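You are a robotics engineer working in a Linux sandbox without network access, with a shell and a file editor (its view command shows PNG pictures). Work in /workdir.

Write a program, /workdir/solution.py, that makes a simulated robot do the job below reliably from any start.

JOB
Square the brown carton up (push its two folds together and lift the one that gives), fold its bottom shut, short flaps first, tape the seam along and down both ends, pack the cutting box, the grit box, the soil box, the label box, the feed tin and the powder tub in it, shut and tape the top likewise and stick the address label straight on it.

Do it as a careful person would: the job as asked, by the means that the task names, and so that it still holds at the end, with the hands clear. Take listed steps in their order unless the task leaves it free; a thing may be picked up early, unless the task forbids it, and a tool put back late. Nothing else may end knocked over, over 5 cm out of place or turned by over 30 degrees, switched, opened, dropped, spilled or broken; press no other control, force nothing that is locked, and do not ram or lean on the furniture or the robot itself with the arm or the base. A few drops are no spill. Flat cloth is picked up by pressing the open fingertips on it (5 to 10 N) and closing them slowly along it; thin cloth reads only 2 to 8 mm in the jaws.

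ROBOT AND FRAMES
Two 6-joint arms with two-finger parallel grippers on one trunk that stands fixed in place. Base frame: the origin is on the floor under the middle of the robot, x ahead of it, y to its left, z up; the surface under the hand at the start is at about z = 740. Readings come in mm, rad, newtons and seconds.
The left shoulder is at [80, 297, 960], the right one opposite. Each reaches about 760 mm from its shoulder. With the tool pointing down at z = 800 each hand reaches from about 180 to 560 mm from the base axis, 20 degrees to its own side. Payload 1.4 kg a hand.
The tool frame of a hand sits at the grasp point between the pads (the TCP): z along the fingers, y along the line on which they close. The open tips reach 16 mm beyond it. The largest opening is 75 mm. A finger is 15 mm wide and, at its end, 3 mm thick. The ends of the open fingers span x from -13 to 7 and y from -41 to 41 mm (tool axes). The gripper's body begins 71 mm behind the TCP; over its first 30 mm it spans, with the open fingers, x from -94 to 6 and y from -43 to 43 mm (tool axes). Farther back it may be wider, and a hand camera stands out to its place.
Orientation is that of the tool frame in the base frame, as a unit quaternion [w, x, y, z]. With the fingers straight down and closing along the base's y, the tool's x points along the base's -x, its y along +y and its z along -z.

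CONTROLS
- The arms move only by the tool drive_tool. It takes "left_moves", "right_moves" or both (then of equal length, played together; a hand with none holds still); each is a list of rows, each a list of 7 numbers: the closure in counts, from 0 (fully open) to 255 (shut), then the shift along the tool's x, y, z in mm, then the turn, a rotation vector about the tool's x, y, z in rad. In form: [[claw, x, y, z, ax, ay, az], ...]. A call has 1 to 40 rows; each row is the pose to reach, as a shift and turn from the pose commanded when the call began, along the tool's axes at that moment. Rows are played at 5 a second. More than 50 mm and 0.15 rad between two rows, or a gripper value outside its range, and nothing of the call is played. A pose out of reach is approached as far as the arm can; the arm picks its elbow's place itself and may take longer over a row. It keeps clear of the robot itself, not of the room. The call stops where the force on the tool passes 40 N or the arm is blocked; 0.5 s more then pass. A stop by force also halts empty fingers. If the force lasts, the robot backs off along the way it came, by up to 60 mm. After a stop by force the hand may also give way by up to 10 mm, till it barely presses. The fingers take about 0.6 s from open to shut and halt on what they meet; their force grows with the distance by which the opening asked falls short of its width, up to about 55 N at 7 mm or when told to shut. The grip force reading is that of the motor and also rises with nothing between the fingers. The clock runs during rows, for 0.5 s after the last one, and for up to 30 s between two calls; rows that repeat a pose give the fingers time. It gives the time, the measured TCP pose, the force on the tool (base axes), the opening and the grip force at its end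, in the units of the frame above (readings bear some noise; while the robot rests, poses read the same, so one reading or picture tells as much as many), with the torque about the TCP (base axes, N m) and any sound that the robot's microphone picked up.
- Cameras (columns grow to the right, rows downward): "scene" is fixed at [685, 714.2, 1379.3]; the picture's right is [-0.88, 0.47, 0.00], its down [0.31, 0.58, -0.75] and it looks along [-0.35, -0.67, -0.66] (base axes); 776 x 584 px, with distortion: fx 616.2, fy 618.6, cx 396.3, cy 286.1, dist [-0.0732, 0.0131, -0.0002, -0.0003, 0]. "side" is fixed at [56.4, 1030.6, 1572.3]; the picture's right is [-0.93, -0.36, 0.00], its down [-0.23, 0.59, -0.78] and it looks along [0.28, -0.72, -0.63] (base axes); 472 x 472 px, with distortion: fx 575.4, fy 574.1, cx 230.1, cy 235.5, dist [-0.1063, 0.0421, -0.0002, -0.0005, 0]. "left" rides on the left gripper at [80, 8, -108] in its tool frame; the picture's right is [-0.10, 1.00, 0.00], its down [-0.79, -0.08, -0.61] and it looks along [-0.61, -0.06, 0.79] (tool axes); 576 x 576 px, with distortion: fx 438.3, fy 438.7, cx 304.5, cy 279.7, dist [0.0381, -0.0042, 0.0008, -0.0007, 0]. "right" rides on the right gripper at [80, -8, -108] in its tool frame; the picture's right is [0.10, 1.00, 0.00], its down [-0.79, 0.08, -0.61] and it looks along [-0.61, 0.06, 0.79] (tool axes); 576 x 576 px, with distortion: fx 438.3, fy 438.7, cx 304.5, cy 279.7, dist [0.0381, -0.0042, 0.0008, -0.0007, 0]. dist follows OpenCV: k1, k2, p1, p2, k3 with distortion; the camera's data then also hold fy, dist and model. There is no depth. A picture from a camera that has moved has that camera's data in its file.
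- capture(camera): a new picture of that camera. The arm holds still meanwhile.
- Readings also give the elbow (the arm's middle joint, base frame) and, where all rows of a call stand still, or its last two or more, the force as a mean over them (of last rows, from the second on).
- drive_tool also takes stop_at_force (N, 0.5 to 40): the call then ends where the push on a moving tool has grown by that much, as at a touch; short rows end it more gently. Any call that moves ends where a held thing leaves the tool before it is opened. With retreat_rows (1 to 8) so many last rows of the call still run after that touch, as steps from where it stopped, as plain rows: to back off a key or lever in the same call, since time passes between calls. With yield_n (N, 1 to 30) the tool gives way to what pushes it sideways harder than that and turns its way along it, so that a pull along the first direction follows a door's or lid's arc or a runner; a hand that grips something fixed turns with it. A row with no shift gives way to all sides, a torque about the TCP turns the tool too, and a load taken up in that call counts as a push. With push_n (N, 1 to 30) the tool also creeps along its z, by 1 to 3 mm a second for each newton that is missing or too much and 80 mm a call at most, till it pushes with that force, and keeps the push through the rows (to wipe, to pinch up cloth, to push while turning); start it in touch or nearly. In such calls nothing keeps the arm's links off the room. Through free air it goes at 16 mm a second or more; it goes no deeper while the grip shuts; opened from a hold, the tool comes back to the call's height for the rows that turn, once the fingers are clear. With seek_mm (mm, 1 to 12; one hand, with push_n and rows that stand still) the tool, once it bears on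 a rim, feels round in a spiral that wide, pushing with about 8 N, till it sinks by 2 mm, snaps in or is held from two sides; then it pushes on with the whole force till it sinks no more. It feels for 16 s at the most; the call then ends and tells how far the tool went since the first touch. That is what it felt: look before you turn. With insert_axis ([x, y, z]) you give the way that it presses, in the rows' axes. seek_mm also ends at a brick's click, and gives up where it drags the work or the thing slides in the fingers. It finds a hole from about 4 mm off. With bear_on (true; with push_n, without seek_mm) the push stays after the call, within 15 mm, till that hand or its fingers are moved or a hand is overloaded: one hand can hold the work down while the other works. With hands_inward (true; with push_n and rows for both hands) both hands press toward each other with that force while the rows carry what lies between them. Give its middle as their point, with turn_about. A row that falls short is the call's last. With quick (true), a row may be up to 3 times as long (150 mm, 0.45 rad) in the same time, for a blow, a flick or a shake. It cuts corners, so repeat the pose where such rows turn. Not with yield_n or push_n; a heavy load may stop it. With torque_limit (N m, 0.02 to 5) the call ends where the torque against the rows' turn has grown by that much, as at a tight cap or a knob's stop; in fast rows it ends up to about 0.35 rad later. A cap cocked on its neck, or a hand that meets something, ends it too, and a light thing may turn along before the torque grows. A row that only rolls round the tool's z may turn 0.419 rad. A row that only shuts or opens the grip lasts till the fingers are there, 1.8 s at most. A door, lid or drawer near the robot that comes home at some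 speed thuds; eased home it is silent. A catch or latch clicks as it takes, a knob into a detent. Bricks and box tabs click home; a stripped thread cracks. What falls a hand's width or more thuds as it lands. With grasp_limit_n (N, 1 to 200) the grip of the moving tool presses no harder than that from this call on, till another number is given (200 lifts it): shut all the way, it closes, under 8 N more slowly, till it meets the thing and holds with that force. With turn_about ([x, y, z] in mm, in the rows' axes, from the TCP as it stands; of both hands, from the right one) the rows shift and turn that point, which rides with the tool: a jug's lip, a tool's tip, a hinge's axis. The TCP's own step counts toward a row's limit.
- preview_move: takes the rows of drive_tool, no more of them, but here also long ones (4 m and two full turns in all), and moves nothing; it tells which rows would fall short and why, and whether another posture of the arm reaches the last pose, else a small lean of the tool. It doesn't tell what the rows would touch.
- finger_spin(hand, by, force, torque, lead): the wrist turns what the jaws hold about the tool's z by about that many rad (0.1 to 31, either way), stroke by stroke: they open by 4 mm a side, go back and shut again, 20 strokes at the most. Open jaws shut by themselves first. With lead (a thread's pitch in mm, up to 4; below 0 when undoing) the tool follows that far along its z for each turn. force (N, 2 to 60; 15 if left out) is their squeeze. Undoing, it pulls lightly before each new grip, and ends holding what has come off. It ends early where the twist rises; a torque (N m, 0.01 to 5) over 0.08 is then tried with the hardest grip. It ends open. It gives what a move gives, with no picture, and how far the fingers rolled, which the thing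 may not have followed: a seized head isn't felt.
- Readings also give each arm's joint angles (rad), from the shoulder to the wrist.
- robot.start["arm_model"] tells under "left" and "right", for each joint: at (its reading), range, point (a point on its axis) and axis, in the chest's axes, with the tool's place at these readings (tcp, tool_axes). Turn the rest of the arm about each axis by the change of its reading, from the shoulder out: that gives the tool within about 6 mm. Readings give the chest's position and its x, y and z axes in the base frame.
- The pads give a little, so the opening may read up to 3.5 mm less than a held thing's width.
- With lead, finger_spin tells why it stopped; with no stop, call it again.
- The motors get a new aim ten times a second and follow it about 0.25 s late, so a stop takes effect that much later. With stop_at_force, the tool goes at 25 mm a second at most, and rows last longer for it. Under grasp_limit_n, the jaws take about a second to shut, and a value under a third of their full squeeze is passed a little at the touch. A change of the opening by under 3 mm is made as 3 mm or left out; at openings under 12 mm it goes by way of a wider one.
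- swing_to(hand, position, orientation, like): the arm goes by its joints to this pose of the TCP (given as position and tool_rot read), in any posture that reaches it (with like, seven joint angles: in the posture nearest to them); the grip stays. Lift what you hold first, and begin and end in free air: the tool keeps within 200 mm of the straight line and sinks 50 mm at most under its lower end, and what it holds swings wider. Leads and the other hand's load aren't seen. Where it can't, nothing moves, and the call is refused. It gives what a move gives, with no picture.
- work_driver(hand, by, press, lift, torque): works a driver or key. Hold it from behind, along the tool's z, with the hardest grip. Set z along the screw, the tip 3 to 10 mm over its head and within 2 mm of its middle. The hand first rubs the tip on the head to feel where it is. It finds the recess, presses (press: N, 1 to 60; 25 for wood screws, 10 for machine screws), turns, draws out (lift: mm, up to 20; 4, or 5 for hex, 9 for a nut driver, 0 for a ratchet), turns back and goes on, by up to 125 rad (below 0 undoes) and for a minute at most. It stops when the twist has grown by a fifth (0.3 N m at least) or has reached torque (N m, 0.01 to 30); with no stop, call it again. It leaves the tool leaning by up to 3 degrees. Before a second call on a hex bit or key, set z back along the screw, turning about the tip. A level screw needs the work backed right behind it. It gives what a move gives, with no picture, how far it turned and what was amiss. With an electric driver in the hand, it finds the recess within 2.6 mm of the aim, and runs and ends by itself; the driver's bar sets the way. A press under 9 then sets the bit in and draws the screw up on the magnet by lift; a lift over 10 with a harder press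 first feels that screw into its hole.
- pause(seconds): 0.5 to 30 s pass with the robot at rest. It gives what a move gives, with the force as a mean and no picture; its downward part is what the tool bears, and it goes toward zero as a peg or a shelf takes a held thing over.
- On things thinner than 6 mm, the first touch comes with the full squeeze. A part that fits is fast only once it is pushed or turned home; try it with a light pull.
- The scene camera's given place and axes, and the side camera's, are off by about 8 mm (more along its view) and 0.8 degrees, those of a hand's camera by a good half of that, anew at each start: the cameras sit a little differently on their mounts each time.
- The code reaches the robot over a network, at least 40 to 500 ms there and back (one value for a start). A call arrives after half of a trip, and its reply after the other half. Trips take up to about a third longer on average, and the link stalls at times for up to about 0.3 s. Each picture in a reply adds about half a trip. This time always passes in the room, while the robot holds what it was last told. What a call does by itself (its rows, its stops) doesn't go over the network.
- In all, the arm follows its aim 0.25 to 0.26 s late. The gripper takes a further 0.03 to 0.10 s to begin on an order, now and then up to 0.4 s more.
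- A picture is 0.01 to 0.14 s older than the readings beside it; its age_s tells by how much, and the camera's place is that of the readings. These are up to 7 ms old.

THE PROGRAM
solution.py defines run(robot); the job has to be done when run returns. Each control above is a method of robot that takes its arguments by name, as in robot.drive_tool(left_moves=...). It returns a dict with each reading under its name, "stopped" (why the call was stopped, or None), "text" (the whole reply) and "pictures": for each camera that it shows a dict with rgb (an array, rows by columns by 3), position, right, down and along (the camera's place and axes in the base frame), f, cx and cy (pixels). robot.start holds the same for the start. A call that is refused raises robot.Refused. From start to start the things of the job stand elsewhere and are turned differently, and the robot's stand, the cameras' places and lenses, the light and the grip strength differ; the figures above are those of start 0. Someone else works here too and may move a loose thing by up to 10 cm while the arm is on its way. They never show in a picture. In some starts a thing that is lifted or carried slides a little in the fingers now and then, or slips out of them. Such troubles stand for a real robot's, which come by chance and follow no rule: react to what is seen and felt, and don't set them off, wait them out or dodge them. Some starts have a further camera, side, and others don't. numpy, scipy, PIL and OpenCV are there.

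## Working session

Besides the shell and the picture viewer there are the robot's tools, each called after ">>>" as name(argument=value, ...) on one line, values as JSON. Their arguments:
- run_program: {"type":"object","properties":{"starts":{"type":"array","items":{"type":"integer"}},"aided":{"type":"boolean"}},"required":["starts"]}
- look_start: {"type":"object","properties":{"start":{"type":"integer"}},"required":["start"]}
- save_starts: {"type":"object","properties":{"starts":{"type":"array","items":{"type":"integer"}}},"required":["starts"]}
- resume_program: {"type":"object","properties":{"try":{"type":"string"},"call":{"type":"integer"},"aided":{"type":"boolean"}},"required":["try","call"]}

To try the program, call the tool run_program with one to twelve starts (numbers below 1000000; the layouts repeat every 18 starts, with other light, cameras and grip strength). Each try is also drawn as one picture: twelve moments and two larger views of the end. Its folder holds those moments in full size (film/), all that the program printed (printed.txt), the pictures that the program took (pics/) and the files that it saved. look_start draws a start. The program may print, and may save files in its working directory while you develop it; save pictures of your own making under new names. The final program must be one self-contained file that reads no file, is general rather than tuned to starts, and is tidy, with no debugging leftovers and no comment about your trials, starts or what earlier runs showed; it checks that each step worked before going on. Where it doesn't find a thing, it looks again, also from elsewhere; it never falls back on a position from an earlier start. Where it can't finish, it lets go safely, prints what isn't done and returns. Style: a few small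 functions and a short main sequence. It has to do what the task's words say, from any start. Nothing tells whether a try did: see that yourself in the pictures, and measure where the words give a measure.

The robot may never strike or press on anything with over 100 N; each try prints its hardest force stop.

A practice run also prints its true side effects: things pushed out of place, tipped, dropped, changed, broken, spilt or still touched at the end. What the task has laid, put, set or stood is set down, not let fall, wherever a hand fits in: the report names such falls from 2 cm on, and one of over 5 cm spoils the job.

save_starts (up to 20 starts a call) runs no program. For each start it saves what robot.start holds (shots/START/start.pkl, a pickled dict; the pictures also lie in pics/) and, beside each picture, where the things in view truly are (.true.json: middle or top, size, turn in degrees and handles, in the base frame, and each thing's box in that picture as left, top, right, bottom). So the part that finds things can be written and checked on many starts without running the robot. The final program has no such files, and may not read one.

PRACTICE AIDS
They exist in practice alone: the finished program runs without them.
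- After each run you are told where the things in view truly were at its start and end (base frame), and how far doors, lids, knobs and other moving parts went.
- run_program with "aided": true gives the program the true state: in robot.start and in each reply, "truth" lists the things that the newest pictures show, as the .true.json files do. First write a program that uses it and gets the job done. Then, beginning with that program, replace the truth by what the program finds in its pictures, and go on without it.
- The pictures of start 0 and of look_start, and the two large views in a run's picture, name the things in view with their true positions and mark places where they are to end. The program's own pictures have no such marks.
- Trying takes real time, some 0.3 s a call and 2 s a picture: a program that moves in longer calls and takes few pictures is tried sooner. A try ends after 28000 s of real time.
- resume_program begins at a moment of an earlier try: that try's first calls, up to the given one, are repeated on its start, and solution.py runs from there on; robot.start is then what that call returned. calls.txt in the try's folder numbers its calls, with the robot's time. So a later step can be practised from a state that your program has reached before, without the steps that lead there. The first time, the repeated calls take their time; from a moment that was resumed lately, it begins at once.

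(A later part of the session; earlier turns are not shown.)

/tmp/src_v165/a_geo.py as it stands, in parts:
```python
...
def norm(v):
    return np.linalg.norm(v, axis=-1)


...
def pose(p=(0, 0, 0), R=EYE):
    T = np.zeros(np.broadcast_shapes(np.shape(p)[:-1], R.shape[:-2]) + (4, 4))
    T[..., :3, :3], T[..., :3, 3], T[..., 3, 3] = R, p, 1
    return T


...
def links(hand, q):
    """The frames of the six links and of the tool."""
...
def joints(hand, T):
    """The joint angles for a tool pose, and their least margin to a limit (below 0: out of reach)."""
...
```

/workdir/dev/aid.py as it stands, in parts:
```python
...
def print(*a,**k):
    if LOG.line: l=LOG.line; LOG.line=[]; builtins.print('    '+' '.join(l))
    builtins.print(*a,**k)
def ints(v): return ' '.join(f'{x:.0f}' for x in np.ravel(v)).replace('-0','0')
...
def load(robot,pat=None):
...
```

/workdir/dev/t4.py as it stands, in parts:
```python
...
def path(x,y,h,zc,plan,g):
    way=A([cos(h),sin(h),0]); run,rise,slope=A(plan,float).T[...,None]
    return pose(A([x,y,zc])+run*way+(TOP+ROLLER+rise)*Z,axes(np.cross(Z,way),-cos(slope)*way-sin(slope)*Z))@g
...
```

```bash
cd /workdir; cat src/g_turn.py src/l_job.py
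```

```text
# ---------------------------------------------------------------- turning the carton between both hands

def work_spot(scene, room):
    """A level frame, y along the seam, where the carton stands free and the hands reach it well."""
    spots = A(list(itertools.product(range(372, 443, 10), range(-100, 1, 10), range(130, 147, 4))), float)
    frames = pose(spots * (1, 1, 0), turn(Z, spots[:, 2] - 90))
    cost = norm((spots - (412, -60, 138)) / (15, 25, 5)) ** 2 + crowding(frames, rim(A([90, 125])), room, 35) / 3
    cost += crowding(frames, [(a, b, 0) for a in (-25, 25) for b in (-160, 150)], room, 22) / 3
    return frames[(cost + (np.maximum(0, 95 - scene.on_table(pos(frames))) / 8) ** 2).argmin()]


def somersault(carton, place, degrees):
    """Stages from a carton on the table to one turned head over heels that stands at a place (a level frame, y along the seam)."""
    stages = [carton]
    level = pose(pos(carton.T), axes(Z, np.cross(carton.T[:3, 0] * np.sign(carton.T[1, 0]), Z)))
    own = ori(level).T @ ori(carton.T)
    parts = np.linspace(0, 1, int(abs(degrees) / 22) + 1)
    for part, lift in [(p, 28) for p in parts] + [(1, -1)]:
        frame = between(level, place, part)
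        now = carton.but(T=pose(pos(frame) * (1, 1, 0), ori(frame) @ turn(Y, part * degrees) @ own))
        lowest = min(b.T[2, 3] - np.abs(b.T[2, :3]) @ b.half for b in now.panels())
        stages.append(now.but(T=moved(now.T, (TABLE + lift - lowest) * Z)))
    return stages


def level_frame(carton):
    """The frame on the table under the carton whose y runs along the seam."""
    return pose(pos(carton.T) * (1, 1, 0), axes(Z, np.cross(seam_of(carton), Z)))


def end_paths(rig, frames, room):
    """Paths and directions for shut fingertips that come to bear with one outer edge on the end walls, on the y axis of each frame."""
    paths, ways = {}, {}
    for arm in rig.arms:
        ways[arm] = -arm.side * frames[:, :3, 1]
        places = pos(frames) - (LENGTH / 2 + CARD) * ways[arm]
        liking = [pointing(w, 40) + (np.maximum(0, .6 - np.abs(ORIENTATIONS[:, :, 1] @ w)) / .04) ** 2 for w in ways[arm]]
        stages = [(p, 10 * w, room + [box(T, (380, LENGTH + 2 * CARD, 380))], like) for p, w, T, like in zip(places, ways[arm], frames, liking)]
        near = (places[0] - 20 * ways[arm][0], .01 * ways[arm][0], *stages[0][2:])
        paths[arm] = fingertip_path(rig, arm, [near] + stages, 8)
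    return paths, ways


def carry(rig, carton, place, room, plan, squeeze, degrees=0):
    """Takes the carton between the fingertips of both hands to a place, turning it about its seam on the way.

    The plan's rows are the part of the way, the fingertips' place across the seam and their height.
    """
    plan = A(plan, float)
    frames = between(level_frame(carton), place, plan[:, 0])
    paths, ways = end_paths(rig, frames @ pose(plan[:, 1:2] * X + (TABLE + plan[:, 2:]) * Z), room)
    forces = {arm: squeeze * way for arm, way in ways.items()}
    for arm, path in paths.items():
        arm.width, arm.point = 0, TIP
        rig.travel(arm, path[0], room + carton.panels())
    paths = at_stage(paths, slice(1, None))
    rig.move({arm: moved(path[0], -7 * ways[arm][0]) for arm, path in paths.items()}, speed=50)
    rig.settle(*rig.arms, within=1.5, tries=2)
    rig.move(at_stage(paths, [0, 0]), {arm: [0 * Z, f[0]] for arm, f in forces.items()}, speed=30, rest=2)
    lead = dict.fromkeys(paths, 0)
    for i, frame in list(enumerate(frames))[1:]:
        rig.move({arm: moved(path[i], lead[arm]) for arm, path in paths.items()}, at_stage(forces, i), speed=50)
        if sum(arm.ahead @ ways[arm][i] for arm in paths) > 25:
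            break
        misses, seam = A([arm.ahead + lead[arm] for arm in paths]), frame[:3, 1]
        misses -= np.outer((misses - misses.mean(0)) @ seam, seam)
        lead = {arm: lead[arm] - .6 * miss for arm, miss in zip(paths, misses)}
    rig.move({arm: [moved(arm.aim, -4 * ways[arm][-1]), moved(arm.aim, 25 * (Z - ways[arm][-1]))] for arm in paths}, dict.fromkeys(paths, 0 * Z), speed=60)
    T = place @ inv(frames[0]) @ carton.T
    return resting(carton.but(T=pose(pos(T), turn(place[:3, 1], degrees) @ ori(T))))


def stand_up(rig, carton, place, room):
    """Pinches the upper flap at its left edge, with the right hand as a stop across from it, and stands the tube on end."""
    left, right = rig.arms
    stages = somersault(carton, place, 90)
    k = 1 if carton.T[2, 1] > 0 else 3
    F = carton.flap(k)
    side = np.sign(F[1, 1])
    choices = A(list(itertools.product((50, 58, 66), range(-20, 21, 10), (0, 6, 12))), float)
    tilts = np.r_[1, np.linspace(1, 0, len(stages) - 2), 0]
    paths = A([c.flap(k) @ pose(side * (LENGTH / 2 - 11) * Y + choices[:, :1] * Z, turn(X, side * choices[:, 1])
                                @ turn(Z, -side * tilt * choices[:, 2]) @ axes(-side * Y, -Z)) for c, tilt in zip(stages, tilts)])
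    costs = A([rig.strain(left, T, room, width=26, partner=False, point=np.zeros(3)) for T in (*paths, paths[0] @ pose(-35 * Z))])
    best = (costs.max(0) + norm((choices - (66, 0, 0)) / (16, 20, 9)) ** 2).argmin()
    path, way = paths[:, best], -side * F[:3, 1]
    note('cost', 'pinch', costs[:, best].max())  # DEV
    edge, bulge = apply(F, (-12, -side * (LENGTH / 2 + 2), 55)), (-way @ ORIENTATIONS @ SHANK.T).max(1)
    stop = fingertip_path(rig, right, [(edge, -5 * way, room + carton.panels(), pointing(-Z, 20) + (np.maximum(0, bulge - 8) / 2) ** 2)])[0]
    left.width, left.point, right.width, right.point = 26, np.zeros(3), 0, TIP
    rig.travel(right, moved(stop, 35 * way), room + carton.panels())
    rig.travel(left, moved(path[0], -45 * way), room + carton.panels())
    rig.move({left: moved(path[0], -38 * way), right: moved(stop, 4 * way)}, speed=40)
    rig.settle(left, right, within=1.5, tries=2)
    rig.move({left: path[0], right: stop}, {left: 5 * way, right: -5 * way}, speed=35)
    rig.grip(left, 0)
    rig.move({left: path[0], right: moved(stop, 50 * way + 20 * Z)}, {left: 0 * Z, right: 0 * Z})
    park(rig, right, room + carton.panels())
    left.weight, left.centre = 1.3, apply(inv(path[0]), pos(carton.T))
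    for i in range(1, len(stages) - 1):
        rig.move({left: path[i]}, speed=100)
    left.weight = 0
    rig.move({left: path[-1]}, speed=40, rest=2)
    rig.grip(left, 26)
    rig.move({left: moved(path[-1], -45 * path[-1][:3, 2])}, speed=60)
    return resting(stages[-1].folded({upper_flaps(stages[-1])[0][0]: 16}))


def stands_at(carton, spot, within):
    now = level_frame(carton)
    return norm(pos(now) - pos(spot)) < within and apart(ori(now), ori(spot)) < within / 3


def bring(rig, scene, within, spot=None):
    """Slides the standing carton until it is near enough to a spot, its own if none is given."""
    spot = scene.spot if spot is None else spot
    for _ in range(3):
        if stands_at(scene.carton, spot, within):
            return
        plan = [(part, 0, min(scene.carton.T[2, 3] - TABLE + 15, 115)) for part in (0, .5, .9, 1, 1)]
        see_carton(rig, scene, [carry(rig, scene.carton, spot, scene.room(), plan, 9 if scene.packed else 6)], corner=10)


def lead_flaps(rig, carton, utmost, last, room, choices, width):
    """Each hand takes one of its choice of flaps from above between its jaws; they lead the carton to an utmost state and back to a last."""
    def toward(start, end, part):
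        return Carton(between(start.T, end.T, part), *[(1 - part) * getattr(start, key) + part * getattr(end, key) for key in ('corner', 'flaps')])

    def holds(c, k):
        lean = ori(c.but(flaps=.55 * np.minimum(c.flaps, 0)).flap(k))
        return pose(apply(c.flap(k), ways[:, :1] * Y + (FLAP - 3) * Z), lean @ turn(X, ways[:, 1]) @ axes(-Z, Y) @ turn(Z, ways[:, 2]))
    stages = [toward(carton, utmost, part) for part in (0, .33, .67, 1)] + [toward(utmost, last, .5), last]
    ways, paths = A(list(itertools.product(range(-60, 61, 30), range(-60, 61, 10), (0, 180))), float), {}
    for arm, ks in list(zip(rig.arms, choices)) * 2:
        arm.width, arm.point = 30, np.zeros(3)
        options = A([np.concatenate([holds(c, k) for k in ks]) for c in stages])
        partner = paths.get(rig.other(arm), [False] * len(stages))
        costs = [rig.strain(arm, moved(options[i], lift * Z), room + stages[i].panels(), partner=partner[i])
                 for i, lift in [(i, 0) for i in range(len(stages))] + [(0, 38), (-1, 38)]]
        costs = np.max(costs, 0) + np.tile(norm(ways[:, :2] / (60, 40)) ** 2, len(ks))
        note('cost', 'lead', costs.min(), (costs.argmin() // len(ways), *ways[costs.argmin() % len(ways)]))  # DEV
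        paths[arm] = options[:, costs.argmin()]
    for arm, path in paths.items():
        rig.travel(arm, moved(path[0], 38 * Z), room + carton.panels())
    rig.settle(*paths, within=2, tries=2)
    rig.move(at_stage(paths, 0), speed=50)
    rig.move(at_stage(paths, 0), widths=dict.fromkeys(paths, width), rest=3)
    rig.move(at_stage(paths, slice(1, 4)), speed=40, rest=6)
    rig.move(at_stage(paths, slice(4, None)), speed=40, rest=2)
    rig.move(at_stage(paths, -1), widths=dict.fromkeys(paths, 30), rest=1)
    rig.move({arm: moved(arm.aim, 38 * Z) for arm in paths}, speed=60)
    return last


def straighten_flaps(rig, scene):
    """Bends the long flaps outward if one leans in over the short ones."""
    carton, longs = scene.carton, upper_flaps(scene.carton)[1]
    if carton.flaps[longs].max() > 9:
        spread, upright = [carton.folded(dict.fromkeys(longs, bend)) for bend in (-60, -3)]
        see_carton(rig, scene, [lead_flaps(rig, carton, spread, upright, scene.room(), (longs[1:], longs[:1]), 20)], corner=10, flaps=15)


def true_up(rig, scene):
    """Gets the open tube square and on its spot by its flaps, since it may collapse under a push on its ends."""
    for past in (97, 103, 136, 136):
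        carton, corner = scene.carton, scene.carton.corner
        if carton.flaps.max() > 35 or abs(corner - 90) < 4.5 and stands_at(carton, scene.spot, 20):
            return
        shorts, longs = upper_flaps(carton)
        squared = carton.but(T=scene.spot @ inv(level_frame(carton)) @ carton.T, corner=91.)
        utmost = squared.but(corner=136 if corner < 70 else past if corner < 86 else 90)
        lead_flaps(rig, carton, utmost, squared, scene.room(), (longs[1:], (longs[0], shorts[1])), 0)
        see_carton(rig, scene, [squared, carton], corner=15, flaps=8)
    raise Failed('the standing carton does not stay square')


def stand_on_end(rig, scene):
    if scene.carton.corner < 84:
        square_up(rig, scene)
    standing = stand_up(rig, scene.carton, scene.spot @ pose(14 * Y), scene.room())
    if see_carton(rig, scene, [standing, scene.carton], corner=8, flaps=12).T[2, 2] < .5:
        raise Failed('the carton still lies on its side')


# Lifted by its near side, the carton swings on to the far one; lifted low by its open end, it swings on to its bottom.
LAYING_OVER = (0, -62, 141), (.4, -54, 168), (.8, -40, 195), (1, -25, 216), (1, -20, 216), (1, -12, 182), (1, 5, 150)
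RIGHTING = (0, -43, 52), (.3, -43, 76), (.7, -38, 98), (1, -32, 110), (1, -30, 100), (1, -30, 90)


def tape_on_top(shots, carton):
    top = level_frame(carton) @ pose((TABLE + HEIGHT + FLAP) * Z)
    return fit(shots, lambda n: [outline('tape', top @ flat_pose(n, 0), (48, LENGTH), 6)], (0, 0, 0), (15, 0, 5), (1, 1, .5), (7, 4))[1] > .15


def see_turned(rig, scene, expected):
    """Finds the carton with its bottom taped; if it stands, the tape tells which end is up."""
    carton = see_carton(rig, scene, expected, flaps=10)
    if abs(carton.T[2, 2]) > .5 and tape_on_top(scene.shots, carton) != (carton.T[2, 2] > 0):
        other_way = resting(carton.but(T=pose(pos(carton.T), turn(seam_of(carton), 180.) @ ori(carton.T)), flaps=expected[0].flaps))
        carton = fit_carton(scene.shots, [other_way], 20, 5, flaps=10) or other_way
    scene.carton = resting(carton.folded(dict.fromkeys(range(4), 90)))


def turn_over(rig, scene):
    for attempt in range(5):
        carton = scene.carton
        if carton.T[2, 2] < -.5:
            return
        plan, squeeze = (LAYING_OVER, 9) if carton.T[2, 2] > .5 else (RIGHTING, 8 - attempt)
        see_turned(rig, scene, [carry(rig, carton, scene.spot, scene.room(), plan, squeeze, 90), carton])
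    raise Failed('the carton does not come upright')


# ---------------------------------------------------------------- the job

STEPS = (make_room, square_up, stand_on_end, fold_in, seal, turn_over, pack, fold_in, seal, put_gun_back, label_carton)


def clear_hands(rig, scene):
    """Takes both hands off the work, lays the gun down if it is held, and parks the arms."""
    for arm in rig.arms:
        if arm.force.any():
            rig.move({arm: [arm.aim, moved(arm.aim, 30 * Z - 30 * arm.aim[:3, 2])]}, {arm: 0 * Z}, speed=80)
    for arm in rig.arms:
        if arm.held and arm.held.name == GUN and arm.opening > arm.least:
            leave_gun(rig, scene, arm.held.T)
        elif arm.held:
            find_dropped(rig, scene, arm)
    for arm in rig.arms:
        park(rig, arm, scene.boxes())


def states_of(carton):
    """The states in which a step that was broken off may have left the carton."""
    if abs(carton.T[2, 2]) < .5:
        return [carton] + [carton.but(corner=corner) for corner in (2., 30., 60., 90.) if not carton.flaps.max() > 45]
    shorts, longs = upper_flaps(carton)
    shut = [carton.folded(dict(zip(shorts + longs, (88, 88, *pair)))) for pair in ((45, 0), (0, 45), (45, 45), (90, 90))]
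    askew = [carton.but(corner=corner, flaps=(0,) * 8) for corner in (25., 45., 65., 90., 120.) if carton.T[2, 2] > 0]
    return [carton] + shut + askew


def persist(rig, scene, step):
    """Does a step; if it fails, clears the hands, looks at the carton and begins it again."""
    for attempt in range(4):
        try:
            if attempt:
                clear_hands(rig, scene)
                see_carton(rig, scene, states_of(scene.carton), corner=10, flaps=15)
            return step(rig, scene)
        except (Failed, rig.robot.Refused) as trouble:
            print('Trouble:', trouble)
    raise Failed(f'"{title(step)}" failed four times')


def title(step):
    return step.__name__.replace('_', ' ')


def run(robot):
    rig, scene, todo = Rig(robot), None, list(STEPS)
    try:
        scene = find_things(rig)
        while todo:
            persist(rig, scene, todo[0])
            todo.pop(0)
    except (Failed, robot.Refused) as trouble:
        print(f'Given up because {trouble}. Not done:', ', '.join(map(title, todo)))
    if scene:
        with contextlib.suppress(Failed, robot.Refused):
            clear_hands(rig, scene)
```

```bash
cd /workdir; cat src/b_arm.py
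```

```text
# ---------------------------------------------------------------- moving the arms

SHORT, CROWDED = 'out of reach', 'the other arm is in the way'


class Arm:
    """One arm: where it truly is, where it is meant to be, and the command that puts it there."""

    def __init__(self, hand, error):
        self.hand, self.side = hand, SIDE[hand]
        self.error = error              # joint zeros, place of the foot, seat of the camera
        self.width, self.force = 75., np.zeros(3)
        self.point = TIP                # where the force acts, in the tool's frame
        self.load, self.least = [], 0   # balls round what is held, and the least opening that holds it
        self.held = self.hold = None    # what it has taken, and the hand's pose in that thing's frame
        self.sighted = None             # the frame of what it holds, in the tool's frame, as its camera saw it
        self.weight, self.centre = 0., TIP
        self.sense, self.trim = np.zeros(6), np.zeros(6)

    def take(self, reply):
        w, x, y, z = reply[self.hand + '_tool_rot']
        self.read = pose(reply[self.hand + '_position'], Rotation.from_quat([x, y, z, w]).as_matrix())
        self.opening, self.felt = reply[self.hand + '_width'], A(reply[self.hand + '_ft_force'])

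    @property
    def bent(self):
        q = joints(self.hand, self.read)[0]
        frames = links(self.hand, q)
        return q + sag(frames) - GIVE * self.torque(frames, self.force, self.point)

    def torque(self, frames, force, point):
        return torques(frames, apply(frames[-1], point), force) + torques(frames, apply(frames[-1], self.centre), self.weight * Z)

    @property
    def T(self):
        return moved(links(self.hand, self.bent + self.error[:6])[-1], self.error[6:9])

    def angles(self, T, force=np.zeros(3), point=None):
        """The readings that belong to a true pose, the lead that makes a force there, and the margin to the limits."""
        T = moved(T, -self.error[6:9])
        q, margin = joints(self.hand, T)
        frames = links(self.hand, q)
        torque = self.torque(frames, force, self.point if point is None else point)
        q = q - self.error[:6] - sag(frames) + GIVE * torque
        lead = torque / STIFFNESS
        return q, lead, np.minimum(np.minimum(q + lead - LOW, HIGH - q - lead).min(-1), np.maximum(margin, 0) * 3 + margin)

    def wanted(self, T, force):
        """The readings and the lead for a pose; where a joint is at its limit, the others keep the force's point in its place."""
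        q, lead, _ = self.angles(T, force)
        goal, low, high = apply(links(self.hand, q)[-1], self.point), LOW + .02 - lead, HIGH - .02 - lead
        for _ in range(8 * ((q < low) | (q > high)).any()):
            q, free = np.clip(q, low, high), np.ones_like(q)
            frames = links(self.hand, q)
            at = apply(frames[-1], self.point)
            for _ in range(2):
                slopes = np.stack([torques(frames, at, f) * free for f in 1000 * EYE], -1)
                step = times(slopes @ inv(slopes.swapaxes(-1, -2) @ slopes + 400 * EYE), goal - at)
                free = (low < q + step) & (q + step < high)
            q = q + step
        return np.clip(q, low, high), lead

    @property
    def ahead(self):
        """How far the point on which the force acts lies from its aim."""
        return apply(self.T, self.point) - apply(self.aim, self.point)

    def balls(self, width=None):
        return np.vstack([hull(self.hand, self.width if width is None else width)] + [(6, *b) for b in self.load])

    def forget(self):
        """After a stop the robot takes the measured pose for its command."""
        self.raw, self.aim = self.read, self.T
        self.force, self.sense, self.trim = np.zeros(3), np.zeros(6), np.zeros(6)

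    def commands(self, path, forces):
        """Joint commands along a path that make up for the joints' errors, friction and softness."""
        q, lead = self.wanted(path, forces)
        last, rows = self.wanted(self.aim, self.force)[0], []
        for now, push in zip(q, lead):
            step, last = now - last, now
            self.trim = self.trim * np.exp(-np.abs(step) / np.where(step * self.trim < 0, .003, .1))
            self.sense = np.clip(self.sense + step / .003, -1, 1)
            rows.append(now + push + FRICTION * self.sense + self.trim)
        return np.clip(rows, LOW + .01, HIGH - .01)


class Rig:
    """The robot, moved by true poses and by the forces that the hands are to exert."""

    def __init__(self, robot):
        self.robot, self.error, self.heard = robot, np.zeros(42), set()
        self.errors = {name: self.error[slot] for name, slot in SLOTS.items()}
        self.fixed = [name for name in robot.start['pictures'] if name not in HANDS]
        self.arms = [Arm(hand, self.errors[hand]) for hand in HANDS]
        self.left, self.right = self.arms
        self.take(robot.start)
        for arm in self.arms:
            self.zero(arm)

    def take(self, reply):
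        self.clock = reply.get('clock', getattr(self, 'clock', 0))
        for arm in self.arms:
            if arm.hand + '_position' in reply:
                arm.take(reply)

    def call(self, name, **arguments):
        reply = getattr(self.robot, name)(**arguments)
        self.take(reply)
        self.heard.update(*(re.findall(r'\w+', line) for line in re.findall('heard: (.*)', reply['text'])))
        return reply

    def other(self, arm):
        return self.right if arm is self.left else self.left

    def shoot(self, name):
        return Shot(self, name, self.call('capture', camera=name)['pictures'][name])

    def wait(self, seconds):
        self.call('pause', seconds=float(np.clip(seconds, .5, 30)))

    def zero(self, arm):
        """Makes the robot's command known by setting it to the pose that is read, as far as the joints' limits allow."""
        T = links(arm.hand, np.clip(joints(arm.hand, arm.read)[0], LOW + .01, HIGH - .01))[-1]
        x, y, z, w = Rotation.from_matrix(ori(T)).as_quat()
        try:
            self.call('swing_to', hand=arm.hand, position=pos(T).tolist(), orientation=[w, x, y, z])
            arm.unsure = False
        except self.robot.Refused:
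            arm.unsure = True
        arm.forget()
        arm.raw = T

    def send(self, commands, widths=None, **options):
        """Plays joint commands {arm: rows}, with more rows where the steps are long. Tells why it stopped, if it did."""
        poses = {arm: np.concatenate([[arm.raw], links(arm.hand, q)[-1]]) for arm, q in commands.items()}
        steps = np.max([np.maximum(norm(np.diff(pos(T), axis=0)) / 46, apart(ori(T[1:]), ori(T[:-1])) / 8)
                        for T in poses.values()], axis=0)
        index, part = A([(i, (k + 1) / n) for i, n in enumerate(np.floor(steps).astype(int) + 1) for k in range(n)]).T
        for first in range(0, len(index), 40):
            i, moves, ends = index[first:first + 40].astype(int), {}, {}
            for arm, T in poses.items():
                rows = between(T[i], T[i + 1], part[first:first + 40])
                ends[arm], rows = rows[-1], inv(arm.raw) @ rows
                width = widths[arm][i] if widths else np.full(len(i), arm.width)
                moves[arm.hand + '_moves'] = np.c_[np.clip(255 * (1 - width / 75), 0, 255), pos(rows), rotvec(ori(rows))].tolist()
            reply = self.call('drive_tool', **moves, **options)
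            for arm in poses:
                arm.raw = ends[arm]
                if arm.load and (arm.opening < arm.least or 'left the tool' in reply['text']):
                    self.after_stop({**reply, 'text': ''}, commands, widths, i) if reply['stopped'] else self.zero(arm)
                    arm.load, arm.weight = [], 0
                    raise Slipped(f'something slipped out of the {arm.hand} hand')
            if reply['stopped']:
                return self.after_stop(reply, commands, widths, i)
            if 'out of reach' in reply['text']:
                for arm in poses:
                    self.zero(arm)
                return CROWDED if 'other arm' in reply['text'] else SHORT

    def after_stop(self, reply, commands, widths, index):
        """A stop slackens both arms: renews the push of one that stood still, and goes on if nothing was amiss."""
        for arm in self.arms:
            arm.raw, arm.unsure = arm.read, True
        row = re.search(r'stopped in row (\d+)', reply['text'])
        rest = slice(index[int(row[1]) - 1 if row else -1], None)
        still = {arm: arm.commands(A([arm.aim] * 2), arm.force) for arm in self.arms if arm not in commands and arm.force.any()}
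        harmless = 'left the tool' in reply['text']
        if still:
            self.send(still)
        if harmless:
            return self.send({arm: q[rest] for arm, q in commands.items()}, widths and {arm: w[rest] for arm, w in widths.items()})
        for arm in commands:
            self.zero(arm)
        return reply['stopped']

    def move(self, paths, forces=None, speed=150, rest=0, widths=None, **options):
        """Moves arms together along {arm: poses}; the {arm: forces} that they exert and their widths change from pose to pose."""
        keys, states = {}, {}
        for arm, path in zip(paths, np.broadcast_arrays(*[np.reshape(path, (-1, 4, 4)) for path in paths.values()])):
            keys[arm] = np.concatenate([[arm.aim], path])
            states[arm] = np.tile(np.r_[arm.force, arm.width], (len(keys[arm]), 1))
            states[arm][1:, :3], states[arm][1:, 3] = (forces or {}).get(arm, arm.force), (widths or {}).get(arm, arm.width)
        spans = np.max([np.max([norm(np.diff(apply(T, arm.point), axis=0)) / speed,
                                apart(ori(T[1:]), ori(T[:-1])) / min(38, 12 + speed / 5),
                                norm(np.diff(states[arm], axis=0) / (12, 12, 12, 25))], axis=0) for arm, T in keys.items()], axis=0)
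        clock = np.r_[0, np.cumsum(spans + 1e-6)]
        count = int(np.ceil(clock[-1] * 5))
        u = np.interp(np.arange(1, count + rest + 1) / count * clock[-1], clock, np.arange(len(clock)))
        i = np.minimum(u.astype(int), len(spans) - 1)
        commands, openings = {}, {}
        for arm, T in keys.items():
            state = states[arm][i] + (u - i)[:, None] * (states[arm][i + 1] - states[arm][i])
            commands[arm], openings[arm] = arm.commands(between(T[i], T[i + 1], u - i, arm.point), state[:, :3]), state[:, 3]
            arm.aim, arm.force, arm.width = T[-1], state[-1, :3], state[-1, 3]
        return self.send(commands, openings, **options)

    def grip(self, arm, width, **options):
        arm.width = width
        return self.move({arm: arm.aim}, rest=3, **options)

    def settle(self, *arms, within=1., tries=4):
        """Corrects what is left of the position error of hands that touch nothing."""
        for _ in range(tries):
            commands = {}
            for arm in arms:
                if max(norm(arm.ahead), 2 * apart(ori(arm.T), ori(arm.aim))) > within:
                    now = joints(arm.hand, arm.read)[0]
                    want, lead = arm.wanted(arm.aim, arm.force)
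                    short, lag = want - now, joints(arm.hand, arm.raw)[0] - now - lead
                    way = np.sign(short)
                    lag = np.where(np.abs(short) > .0008, way * np.maximum(way * lag, .75 * FRICTION), lag - short)
                    arm.sense = np.clip(lag / FRICTION, -1, 1)
                    arm.trim = np.clip(lag - FRICTION * arm.sense, -.04, .04)
                    commands[arm] = arm.commands(A([arm.aim] * 2), arm.force)
            if not commands or self.send(commands):
                return

    def room(self, arm, q, balls, boxes, partner=None):
        """The free distance round each ball of an arm: to the boxes, and to the other arm at a pose (False: leave it out)."""
        centres = ball_centres(arm.hand, q, balls)
        room = clearance(centres, BODY + boxes)
        local = apply(inv(links(arm.hand, q)[1])[..., None, :, :], centres)
        own = norm(local - np.clip(local[..., 2:], 0, 264) * Z) - 45
        room = np.where(balls[:, 0] > 3, np.minimum(room, own), room)
        if partner is not False:
            other = self.other(arm)
            theirs = other.balls()
            theirs = theirs[theirs[:, 4] > 4]
            points = ball_centres(other.hand, joints(other.hand, other.aim if partner is None else partner)[0], theirs)
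            bulk = theirs[:, 4] + 8 + 10 * (theirs[:, 0] < 4)
            gaps = [(spatial.distance.cdist(part, points) - bulk).min(-1) for part in np.array_split(centres.reshape(-1, 3), room.size // 4000 + 1)]
            room = np.minimum(room, np.concatenate(gaps).reshape(room.shape) - 10 * (balls[:, 0] < 4))
        return room - balls[:, 4]

    def strain(self, arm, poses, boxes, force=np.zeros(3), width=None, partner=None, point=None):
        """A cost for each pose: near 0 with room to spare, over 20 at a joint's limit or in a collision."""
        point = arm.point if point is None else point
        q, _, margin = arm.angles(poses, force, point)
        cost = (np.maximum(0, .22 - margin) / .09) ** 2 + 50 * (margin < .02)
        balls = arm.balls(width)
        reach = np.where(balls[:, 0] < 6, 200, np.hypot(balls[:, 1] - point[0], balls[:, 3] - point[2]))
        balls, need, fit = balls[reach > 22], np.minimum(20, reach[reach > 22] / 5), margin > 0
        if fit.any():
            room = (self.room(arm, q[fit] + arm.error[:6], balls, boxes, partner) / need).min(-1)
            cost[fit] += 8 * np.maximum(0, 1 - room) ** 2 + 12 * (room < 0)
        return cost

    def route(self, arm, start, goal, boxes, partner=None):
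        """The poses on the best way round the boxes and the other arm, and a cost that is over 10 where it grazes them."""
        ends = A([start, goal])
        lifts = [moved(ends, lift * Z - back * ends[:, :3, 2]) for lift, back in ((0, 60), (70, 0), (140, 0), (130, 80), (240, 0))]
        spots = [pose((x, y * arm.side, z), turn(Y, -50) @ DOWN) for x in (330, 450) for y in (-60, 150, 380) for z in (1000, 1150)]
        nodes, margin = joints(arm.hand, np.concatenate([ends, *lifts, spots]))
        raised = nodes[:2, None] + np.radians([(0, -10, 0, 0, 0, 0), (0, -24, 0, 0, 0, 0), (0, -20, 14, 0, 0, 0), (0, -40, 20, 0, 0, 0)])
        nodes = np.clip(np.vstack([nodes[:2], nodes[2:][margin[2:] > .05], *raised]), LOW, HIGH)
        balls = arm.balls()
        need = np.minimum(22, self.room(arm, nodes[:2], balls, boxes, partner) - 1)
        origin = ball_centres(arm.hand, nodes[:2], balls)

        def leg(i, j):
            size = np.abs(nodes[i] - nodes[j]).max()
            return np.linspace(nodes[i], nodes[j], int(size / .04) + 2)

        def cost(i, j):
            q = leg(i, j)
            gone = norm(ball_centres(arm.hand, q, balls)[:, None] - origin)
            lack = np.minimum(22, (need + gone / 6).min(1)) - self.room(arm, q, balls, boxes, partner)
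            return ((np.maximum(0, lack.max(-1)) / 7) ** 3).sum()

        queue, done = [(0, True, (0,))], set()
        while True:
            total, checked, route = heapq.heappop(queue)
            if route[-1] in done:
                continue
            if not checked:
                heapq.heappush(queue, (total + cost(*route[-2:]), True, route))
            elif route[-1] == 1:
                break
            else:
                done.add(route[-1])
                for j in set(range(len(nodes))) - done:
                    heapq.heappush(queue, (total + .1 + norm((nodes[j] - nodes[route[-1]]) * [1, 1, 1, .6, .6, .3]), False, route + (j,)))
        path = links(arm.hand, np.vstack([leg(i, j)[1:] for i, j in zip(route, route[1:])]))[-1]
        path[-1] = goal
        return path, total

    def make_way(self, arm):
        """Draws an arm up and away from the other."""
        mine, theirs = [ball_centres(a.hand, joints(a.hand, a.aim)[0], a.balls()) for a in (arm, self.other(arm))]
        gaps = mine[:, None] - theirs
        away = unit((gaps / norm(gaps)[..., None] ** 5).sum((0, 1)))
        self.move({arm: moved(arm.aim, 50 * (away + arm.side * Y) * (1, 1, 0) + 40 * Z)})

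    def travel(self, arm, goal, boxes, speed=200, rest=0):
        """Takes an arm round the boxes and the other arm to a pose."""
        other, nearest = self.other(arm), links(arm.hand, np.clip(joints(arm.hand, goal)[0], LOW, HIGH))[-1]
        for attempt in range(4 * (norm(pos(nearest) - pos(goal)) < 35)):
            if arm.unsure:
                self.zero(arm)
            path, cost = self.route(arm, arm.aim, goal, boxes)
            note('cost', 'route' + arm.hand[0], cost * (cost > 12))  # DEV
            stopped = self.move({arm: path}, speed=speed, rest=rest)
            if not stopped and (arm.unsure or norm(arm.ahead) > 14 or apart(ori(arm.T), ori(goal)) > 4):
                note('astray', arm.hand, arm.ahead, apart(ori(arm.T), ori(goal)))  # DEV
                self.zero(arm)
                stopped = self.move({arm: goal})
            if norm(pos(arm.T) - pos(goal)) < 40:
                return
            if stopped == CROWDED:
                self.make_way(other if attempt % 2 and not other.force.any() else arm)
            else:
                self.move({arm: moved(arm.aim, 30 * Z)})
        raise Failed(f'the {arm.hand} arm does not get where it should')


def smoothest(orientations, costs, stiffness=1.):
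    """Picks one orientation for each stage so that their costs and the turns between them are least."""
    keep = [np.argsort(c)[:500] for c in costs]
    options = [np.broadcast_to(orientations, (len(costs),) + orientations.shape[-3:][-3:])[i][k] for i, k in enumerate(keep)]
    total, back = costs[0][keep[0]], []
    for before, now, c, k in zip(options, options[1:], costs[1:], keep[1:]):
        turns = 3 - now.reshape(-1, 9) @ before.reshape(-1, 9).T
        ways = total + 15 * stiffness * turns
        back.append(ways.argmin(1))
        total = ways.min(1) + c[k]
    picks = [total.argmin()]
    for b in back[::-1]:
        picks.insert(0, b[picks[0]])
    return A([o[i] for o, i in zip(options, picks)]), max(c[k[i]] for c, k, i in zip(costs, keep, picks))
```

```bash
cd /workdir; ls runs | tail -15; cat dev/lib.py | head -120; ls runs/165_start54/pics | head -80 | tr '\n' ' '
```

```text
159_start50
159_start51
159_start52
159_start53
160_start53
161_start48
162_start48
163_start48
164_start48
165_start54
165_start55
165_start56
165_start57
165_start58
165_start59
import glob,pickle,time,os
os.environ['OPENBLAS_NUM_THREADS']='1'
for f in sorted(glob.glob('/workdir/src/[a-y]_*.py')): exec(compile(open(f).read(),f,'exec'))
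np.set_printoptions(precision=1,suppress=True,linewidth=170); cv2.setNumThreads(1)
exec(compile(open('/workdir/dev/aid.py').read(),'aid.py','exec'))
000_left.json 000_left.png 000_right.json 000_right.png 000_scene.json 000_scene.png 000_side.json 000_side.png 006_right.json 006_right.png 008_right.json 008_right.png 011_right.json 011_right.png 013_right.json 013_right.png 016_right.json 016_right.png 018_right.json 018_right.png 021_right.json 021_right.png 023_right.json 023_right.png 026_right.json 026_right.png 028_right.json 028_right.png 031_right.json 031_right.png 033_right.json 033_right.png 037_left.json 037_left.png 040_left.json 040_left.png 042_left.json 042_left.png 045_left.json 045_left.png 047_left.json 047_left.png 050_left.json 050_left.png 052_left.json 052_left.png 055_left.json 055_left.png 057_left.json 057_left.png 060_left.json 060_left.png 062_left.json 062_left.png 064_left.json 064_left.png 067_scene.json 067_scene.png 068_side.json 068_side.png 072_right.json 072_right.png 086_right.json 086_right.png 087_scene.json 087_scene.png 088_side.json 088_side.png 091_left.json 091_left.png 094_right.json 094_right.png 095_scene.json 095_scene.png 096_side.json 096_side.png 102_left.json 102_left.png 104_right.json 104_right.png 
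```

```bash
cd /workdir; cat > dev/t23.py <<'E'
from lib import *
import json
rig,scene,i=load(None,'00-6586_0_*')
Q={h:[] for h in HANDS}
for run in sorted(glob.glob('/workdir/runs/1[456]*_start*')):
    if int(os.path.basename(run)[:3]) not in (141,142,143,153,159,165): continue
    fs=sorted(glob.glob(f'{run}/pics/*.json'),key=lambda f:int(os.path.basename(f).split('_')[0])); fs=[f for f in fs if '.true' not in f and not os.path.basename(f).startswith('000') and f[:-5].endswith(HANDS)]
    for f in fs[24:]:
        name=os.path.basename(f)[:-5].split('_')[1]; p=json.load(open(f))
        R=np.column_stack([p[k] for k in ('right','down','along')]); u,_,v=np.linalg.svd(R); R=u@v
        T=pose(p['position'],R)@inv(getattr(rig,name).seat)
        Q[name].append(np.degrees(joints(name,T)[0]))
from scipy.cluster.vq import kmeans2
for h in HANDS:
    q=A(Q[h]); print(h,len(q),q.min(0),q.max(0))
    c,l=kmeans2(q/A([1,1,1,1,1,2]),9,minit='++',seed=1)
    for k in np.argsort(-np.bincount(l)): 
        m=q[l==k]; b=m[norm(m-m.mean(0)).argmin()]; T=links(h,np.radians(b))[-1]; C=T@getattr(rig,h).seat
        hit=pos(C)+C[:3,2]*(760-C[2,3])/C[2,2]
        print('  ',len(m),ints(b),'sd',ints(m.std(0)),'tcp',ints(pos(T)),'hit',ints(hit))
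    print('  survey')
    for b in SURVEY[h]:
        T=links(h,np.radians(b))[-1]; C=T@getattr(rig,h).seat; hit=pos(C)+C[:3,2]*(760-C[2,3])/C[2,2]
        print('     ',b,'tcp',ints(pos(T)),'hit',ints(hit))
E
cd dev; python3 t23.py
```

```text
left 1196 [ -93.9  -57.8   17.1  -10.3  -66.7 -112.9] [ 76.7  83.  159.   84.6  48.8 113.6]
   331 -11 -10 104 64 -42 -76 sd 12 12 13 8 7 17 tcp 304 106 1103 hit 528 24 760
   293 -40 -10 95 71 -6 -15 sd 9 10 9 3 12 28 tcp 248 102 1064 hit 669 -240 760
   166 -65 -6 92 72 24 49 sd 9 14 14 11 7 19 tcp 268 80 1090 hit 335 -226 760
   133 -31 36 53 65 -28 -90 sd 6 7 6 3 3 10 tcp 436 -59 1054 hit 606 -88 760
   81 -21 35 94 30 -2 8 sd 15 7 12 19 14 34 tcp 477 145 828 hit 574 82 760
   80 -4 10 131 38 1 -44 sd 17 10 11 14 13 36 tcp 298 259 827 hit 347 291 760
   53 -3 52 62 54 2 -25 sd 13 10 17 14 14 40 tcp 543 258 832 hit 626 279 760
   34 -7 64 43 56 -27 76 sd 15 11 17 15 17 27 tcp 621 192 832 hit 638 12 760
   25 22 -6 116 75 -17 38 sd 26 17 15 14 13 44 tcp 243 352 959 hit 423 222 760
  survey
      (6, 23, 97, 75, -13, -91) tcp 374 252 914 hit 335 323 760
      (22, 34, 98, 74, -58, -88) tcp 431 273 948 hit 392 179 760
      (24, -2, 149, 24, -59, -93) tcp 324 237 931 hit 381 191 760
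      (-17, -24, 123, 72, 18, -103) tcp 266 248 981 hit 365 557 760
      (-56, 16, 105, 31, 1, -69) tcp 270 -80 919 hit 503 -135 760
      (-39, 48, 53, 75, 20, 36) tcp 459 81 925 hit 524 -2 760
      (-15, 16, 92, 70, -17, 80) tcp 392 204 949 hit 342 -65 760
      (29, -18, 114, 69, -12, 79) tcp 270 425 1006 hit 498 197 760
      (-23, -21, 156, -3, 28, 92) tcp 373 294 943 hit 513 186 760
      (-41, 6, 137, 14, 57, 106) tcp 396 223 949 hit 464 256 760
      (-63, -3, 133, 56, 57, 101) tcp 308 171 984 hit 351 270 760
      (-52, 31, 103, 64, 53, 66) tcp 376 150 930 hit 402 194 760
right 1380 [ -84.3  -61.3   25.3  -40.   -67.9 -114.3] [100.9  72.8 143.2  86.6  68.9 116.6]
   239 28 -24 107 76 -6 -39 sd 12 9 7 3 9 30 tcp 257 -246 1057 hit 479 63 760
   234 62 -34 106 74 -34 -84 sd 13 9 8 4 10 17 tcp 263 -196 1155 hit 361 60 760
   227 6 -19 109 75 32 52 sd 10 10 7 2 8 17 tcp 251 -160 1073 hit 514 -114 760
   186 -19 25 76 70 8 -74 sd 22 15 21 13 6 26 tcp 440 -454 968 hit 579 -268 760
   146 47 34 78 43 -2 -9 sd 6 10 13 7 9 22 tcp 395 43 909 hit 560 279 760
   112 -27 -29 133 71 54 82 sd 9 11 9 5 5 16 tcp 267 -225 1054 hit 372 -176 760
   108 -28 55 63 58 8 105 sd 12 10 16 12 19 10 tcp 539 -485 820 hit 519 -515 760
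   71 2 9 107 -15 44 -17 sd 7 9 16 15 9 6 tcp 554 -176 1081 hit 219 -681 760
   57 -58 23 117 35 11 105 sd 9 10 14 11 8 10 tcp 313 -561 825 hit 283 -578 760
  survey
      (52, -22, 134, 38, -3, 85) tcp 210 -51 957 hit 476 -59 760
      (0, -9, 147, 3, 34, 82) tcp 360 -171 929 hit 545 -186 760
      (-29, 14, 134, 39, 68, 83) tcp 359 -271 946 hit 417 -181 760
      (-22, 26, 86, 73, 1, 79) tcp 407 -391 923 hit 384 -508 760
      (33, 14, 118, 65, -50, -74) tcp 355 -293 958 hit 347 -348 760
      (64, 3, 134, 14, -46, -72) tcp 330 -86 939 hit 417 20 760
      (59, 15, 122, -5, -25, -106) tcp 391 39 947 hit 419 173 760
      (47, 43, 78, 65, -62, -56) tcp 455 -116 962 hit 561 -150 760
      (41, 28, 68, 66, 15, -91) tcp 415 9 993 hit 244 276 760
      (49, 41, 44, 75, -16, -51) tcp 436 13 1020 hit 508 248 760
      (21, 32, 88, 60, 47, 36) tcp 352 -39 945 hit 442 89 760
      (43, 27, 78, 64, -20, 86) tcp 389 -14 948 hit 661 -194 760
```

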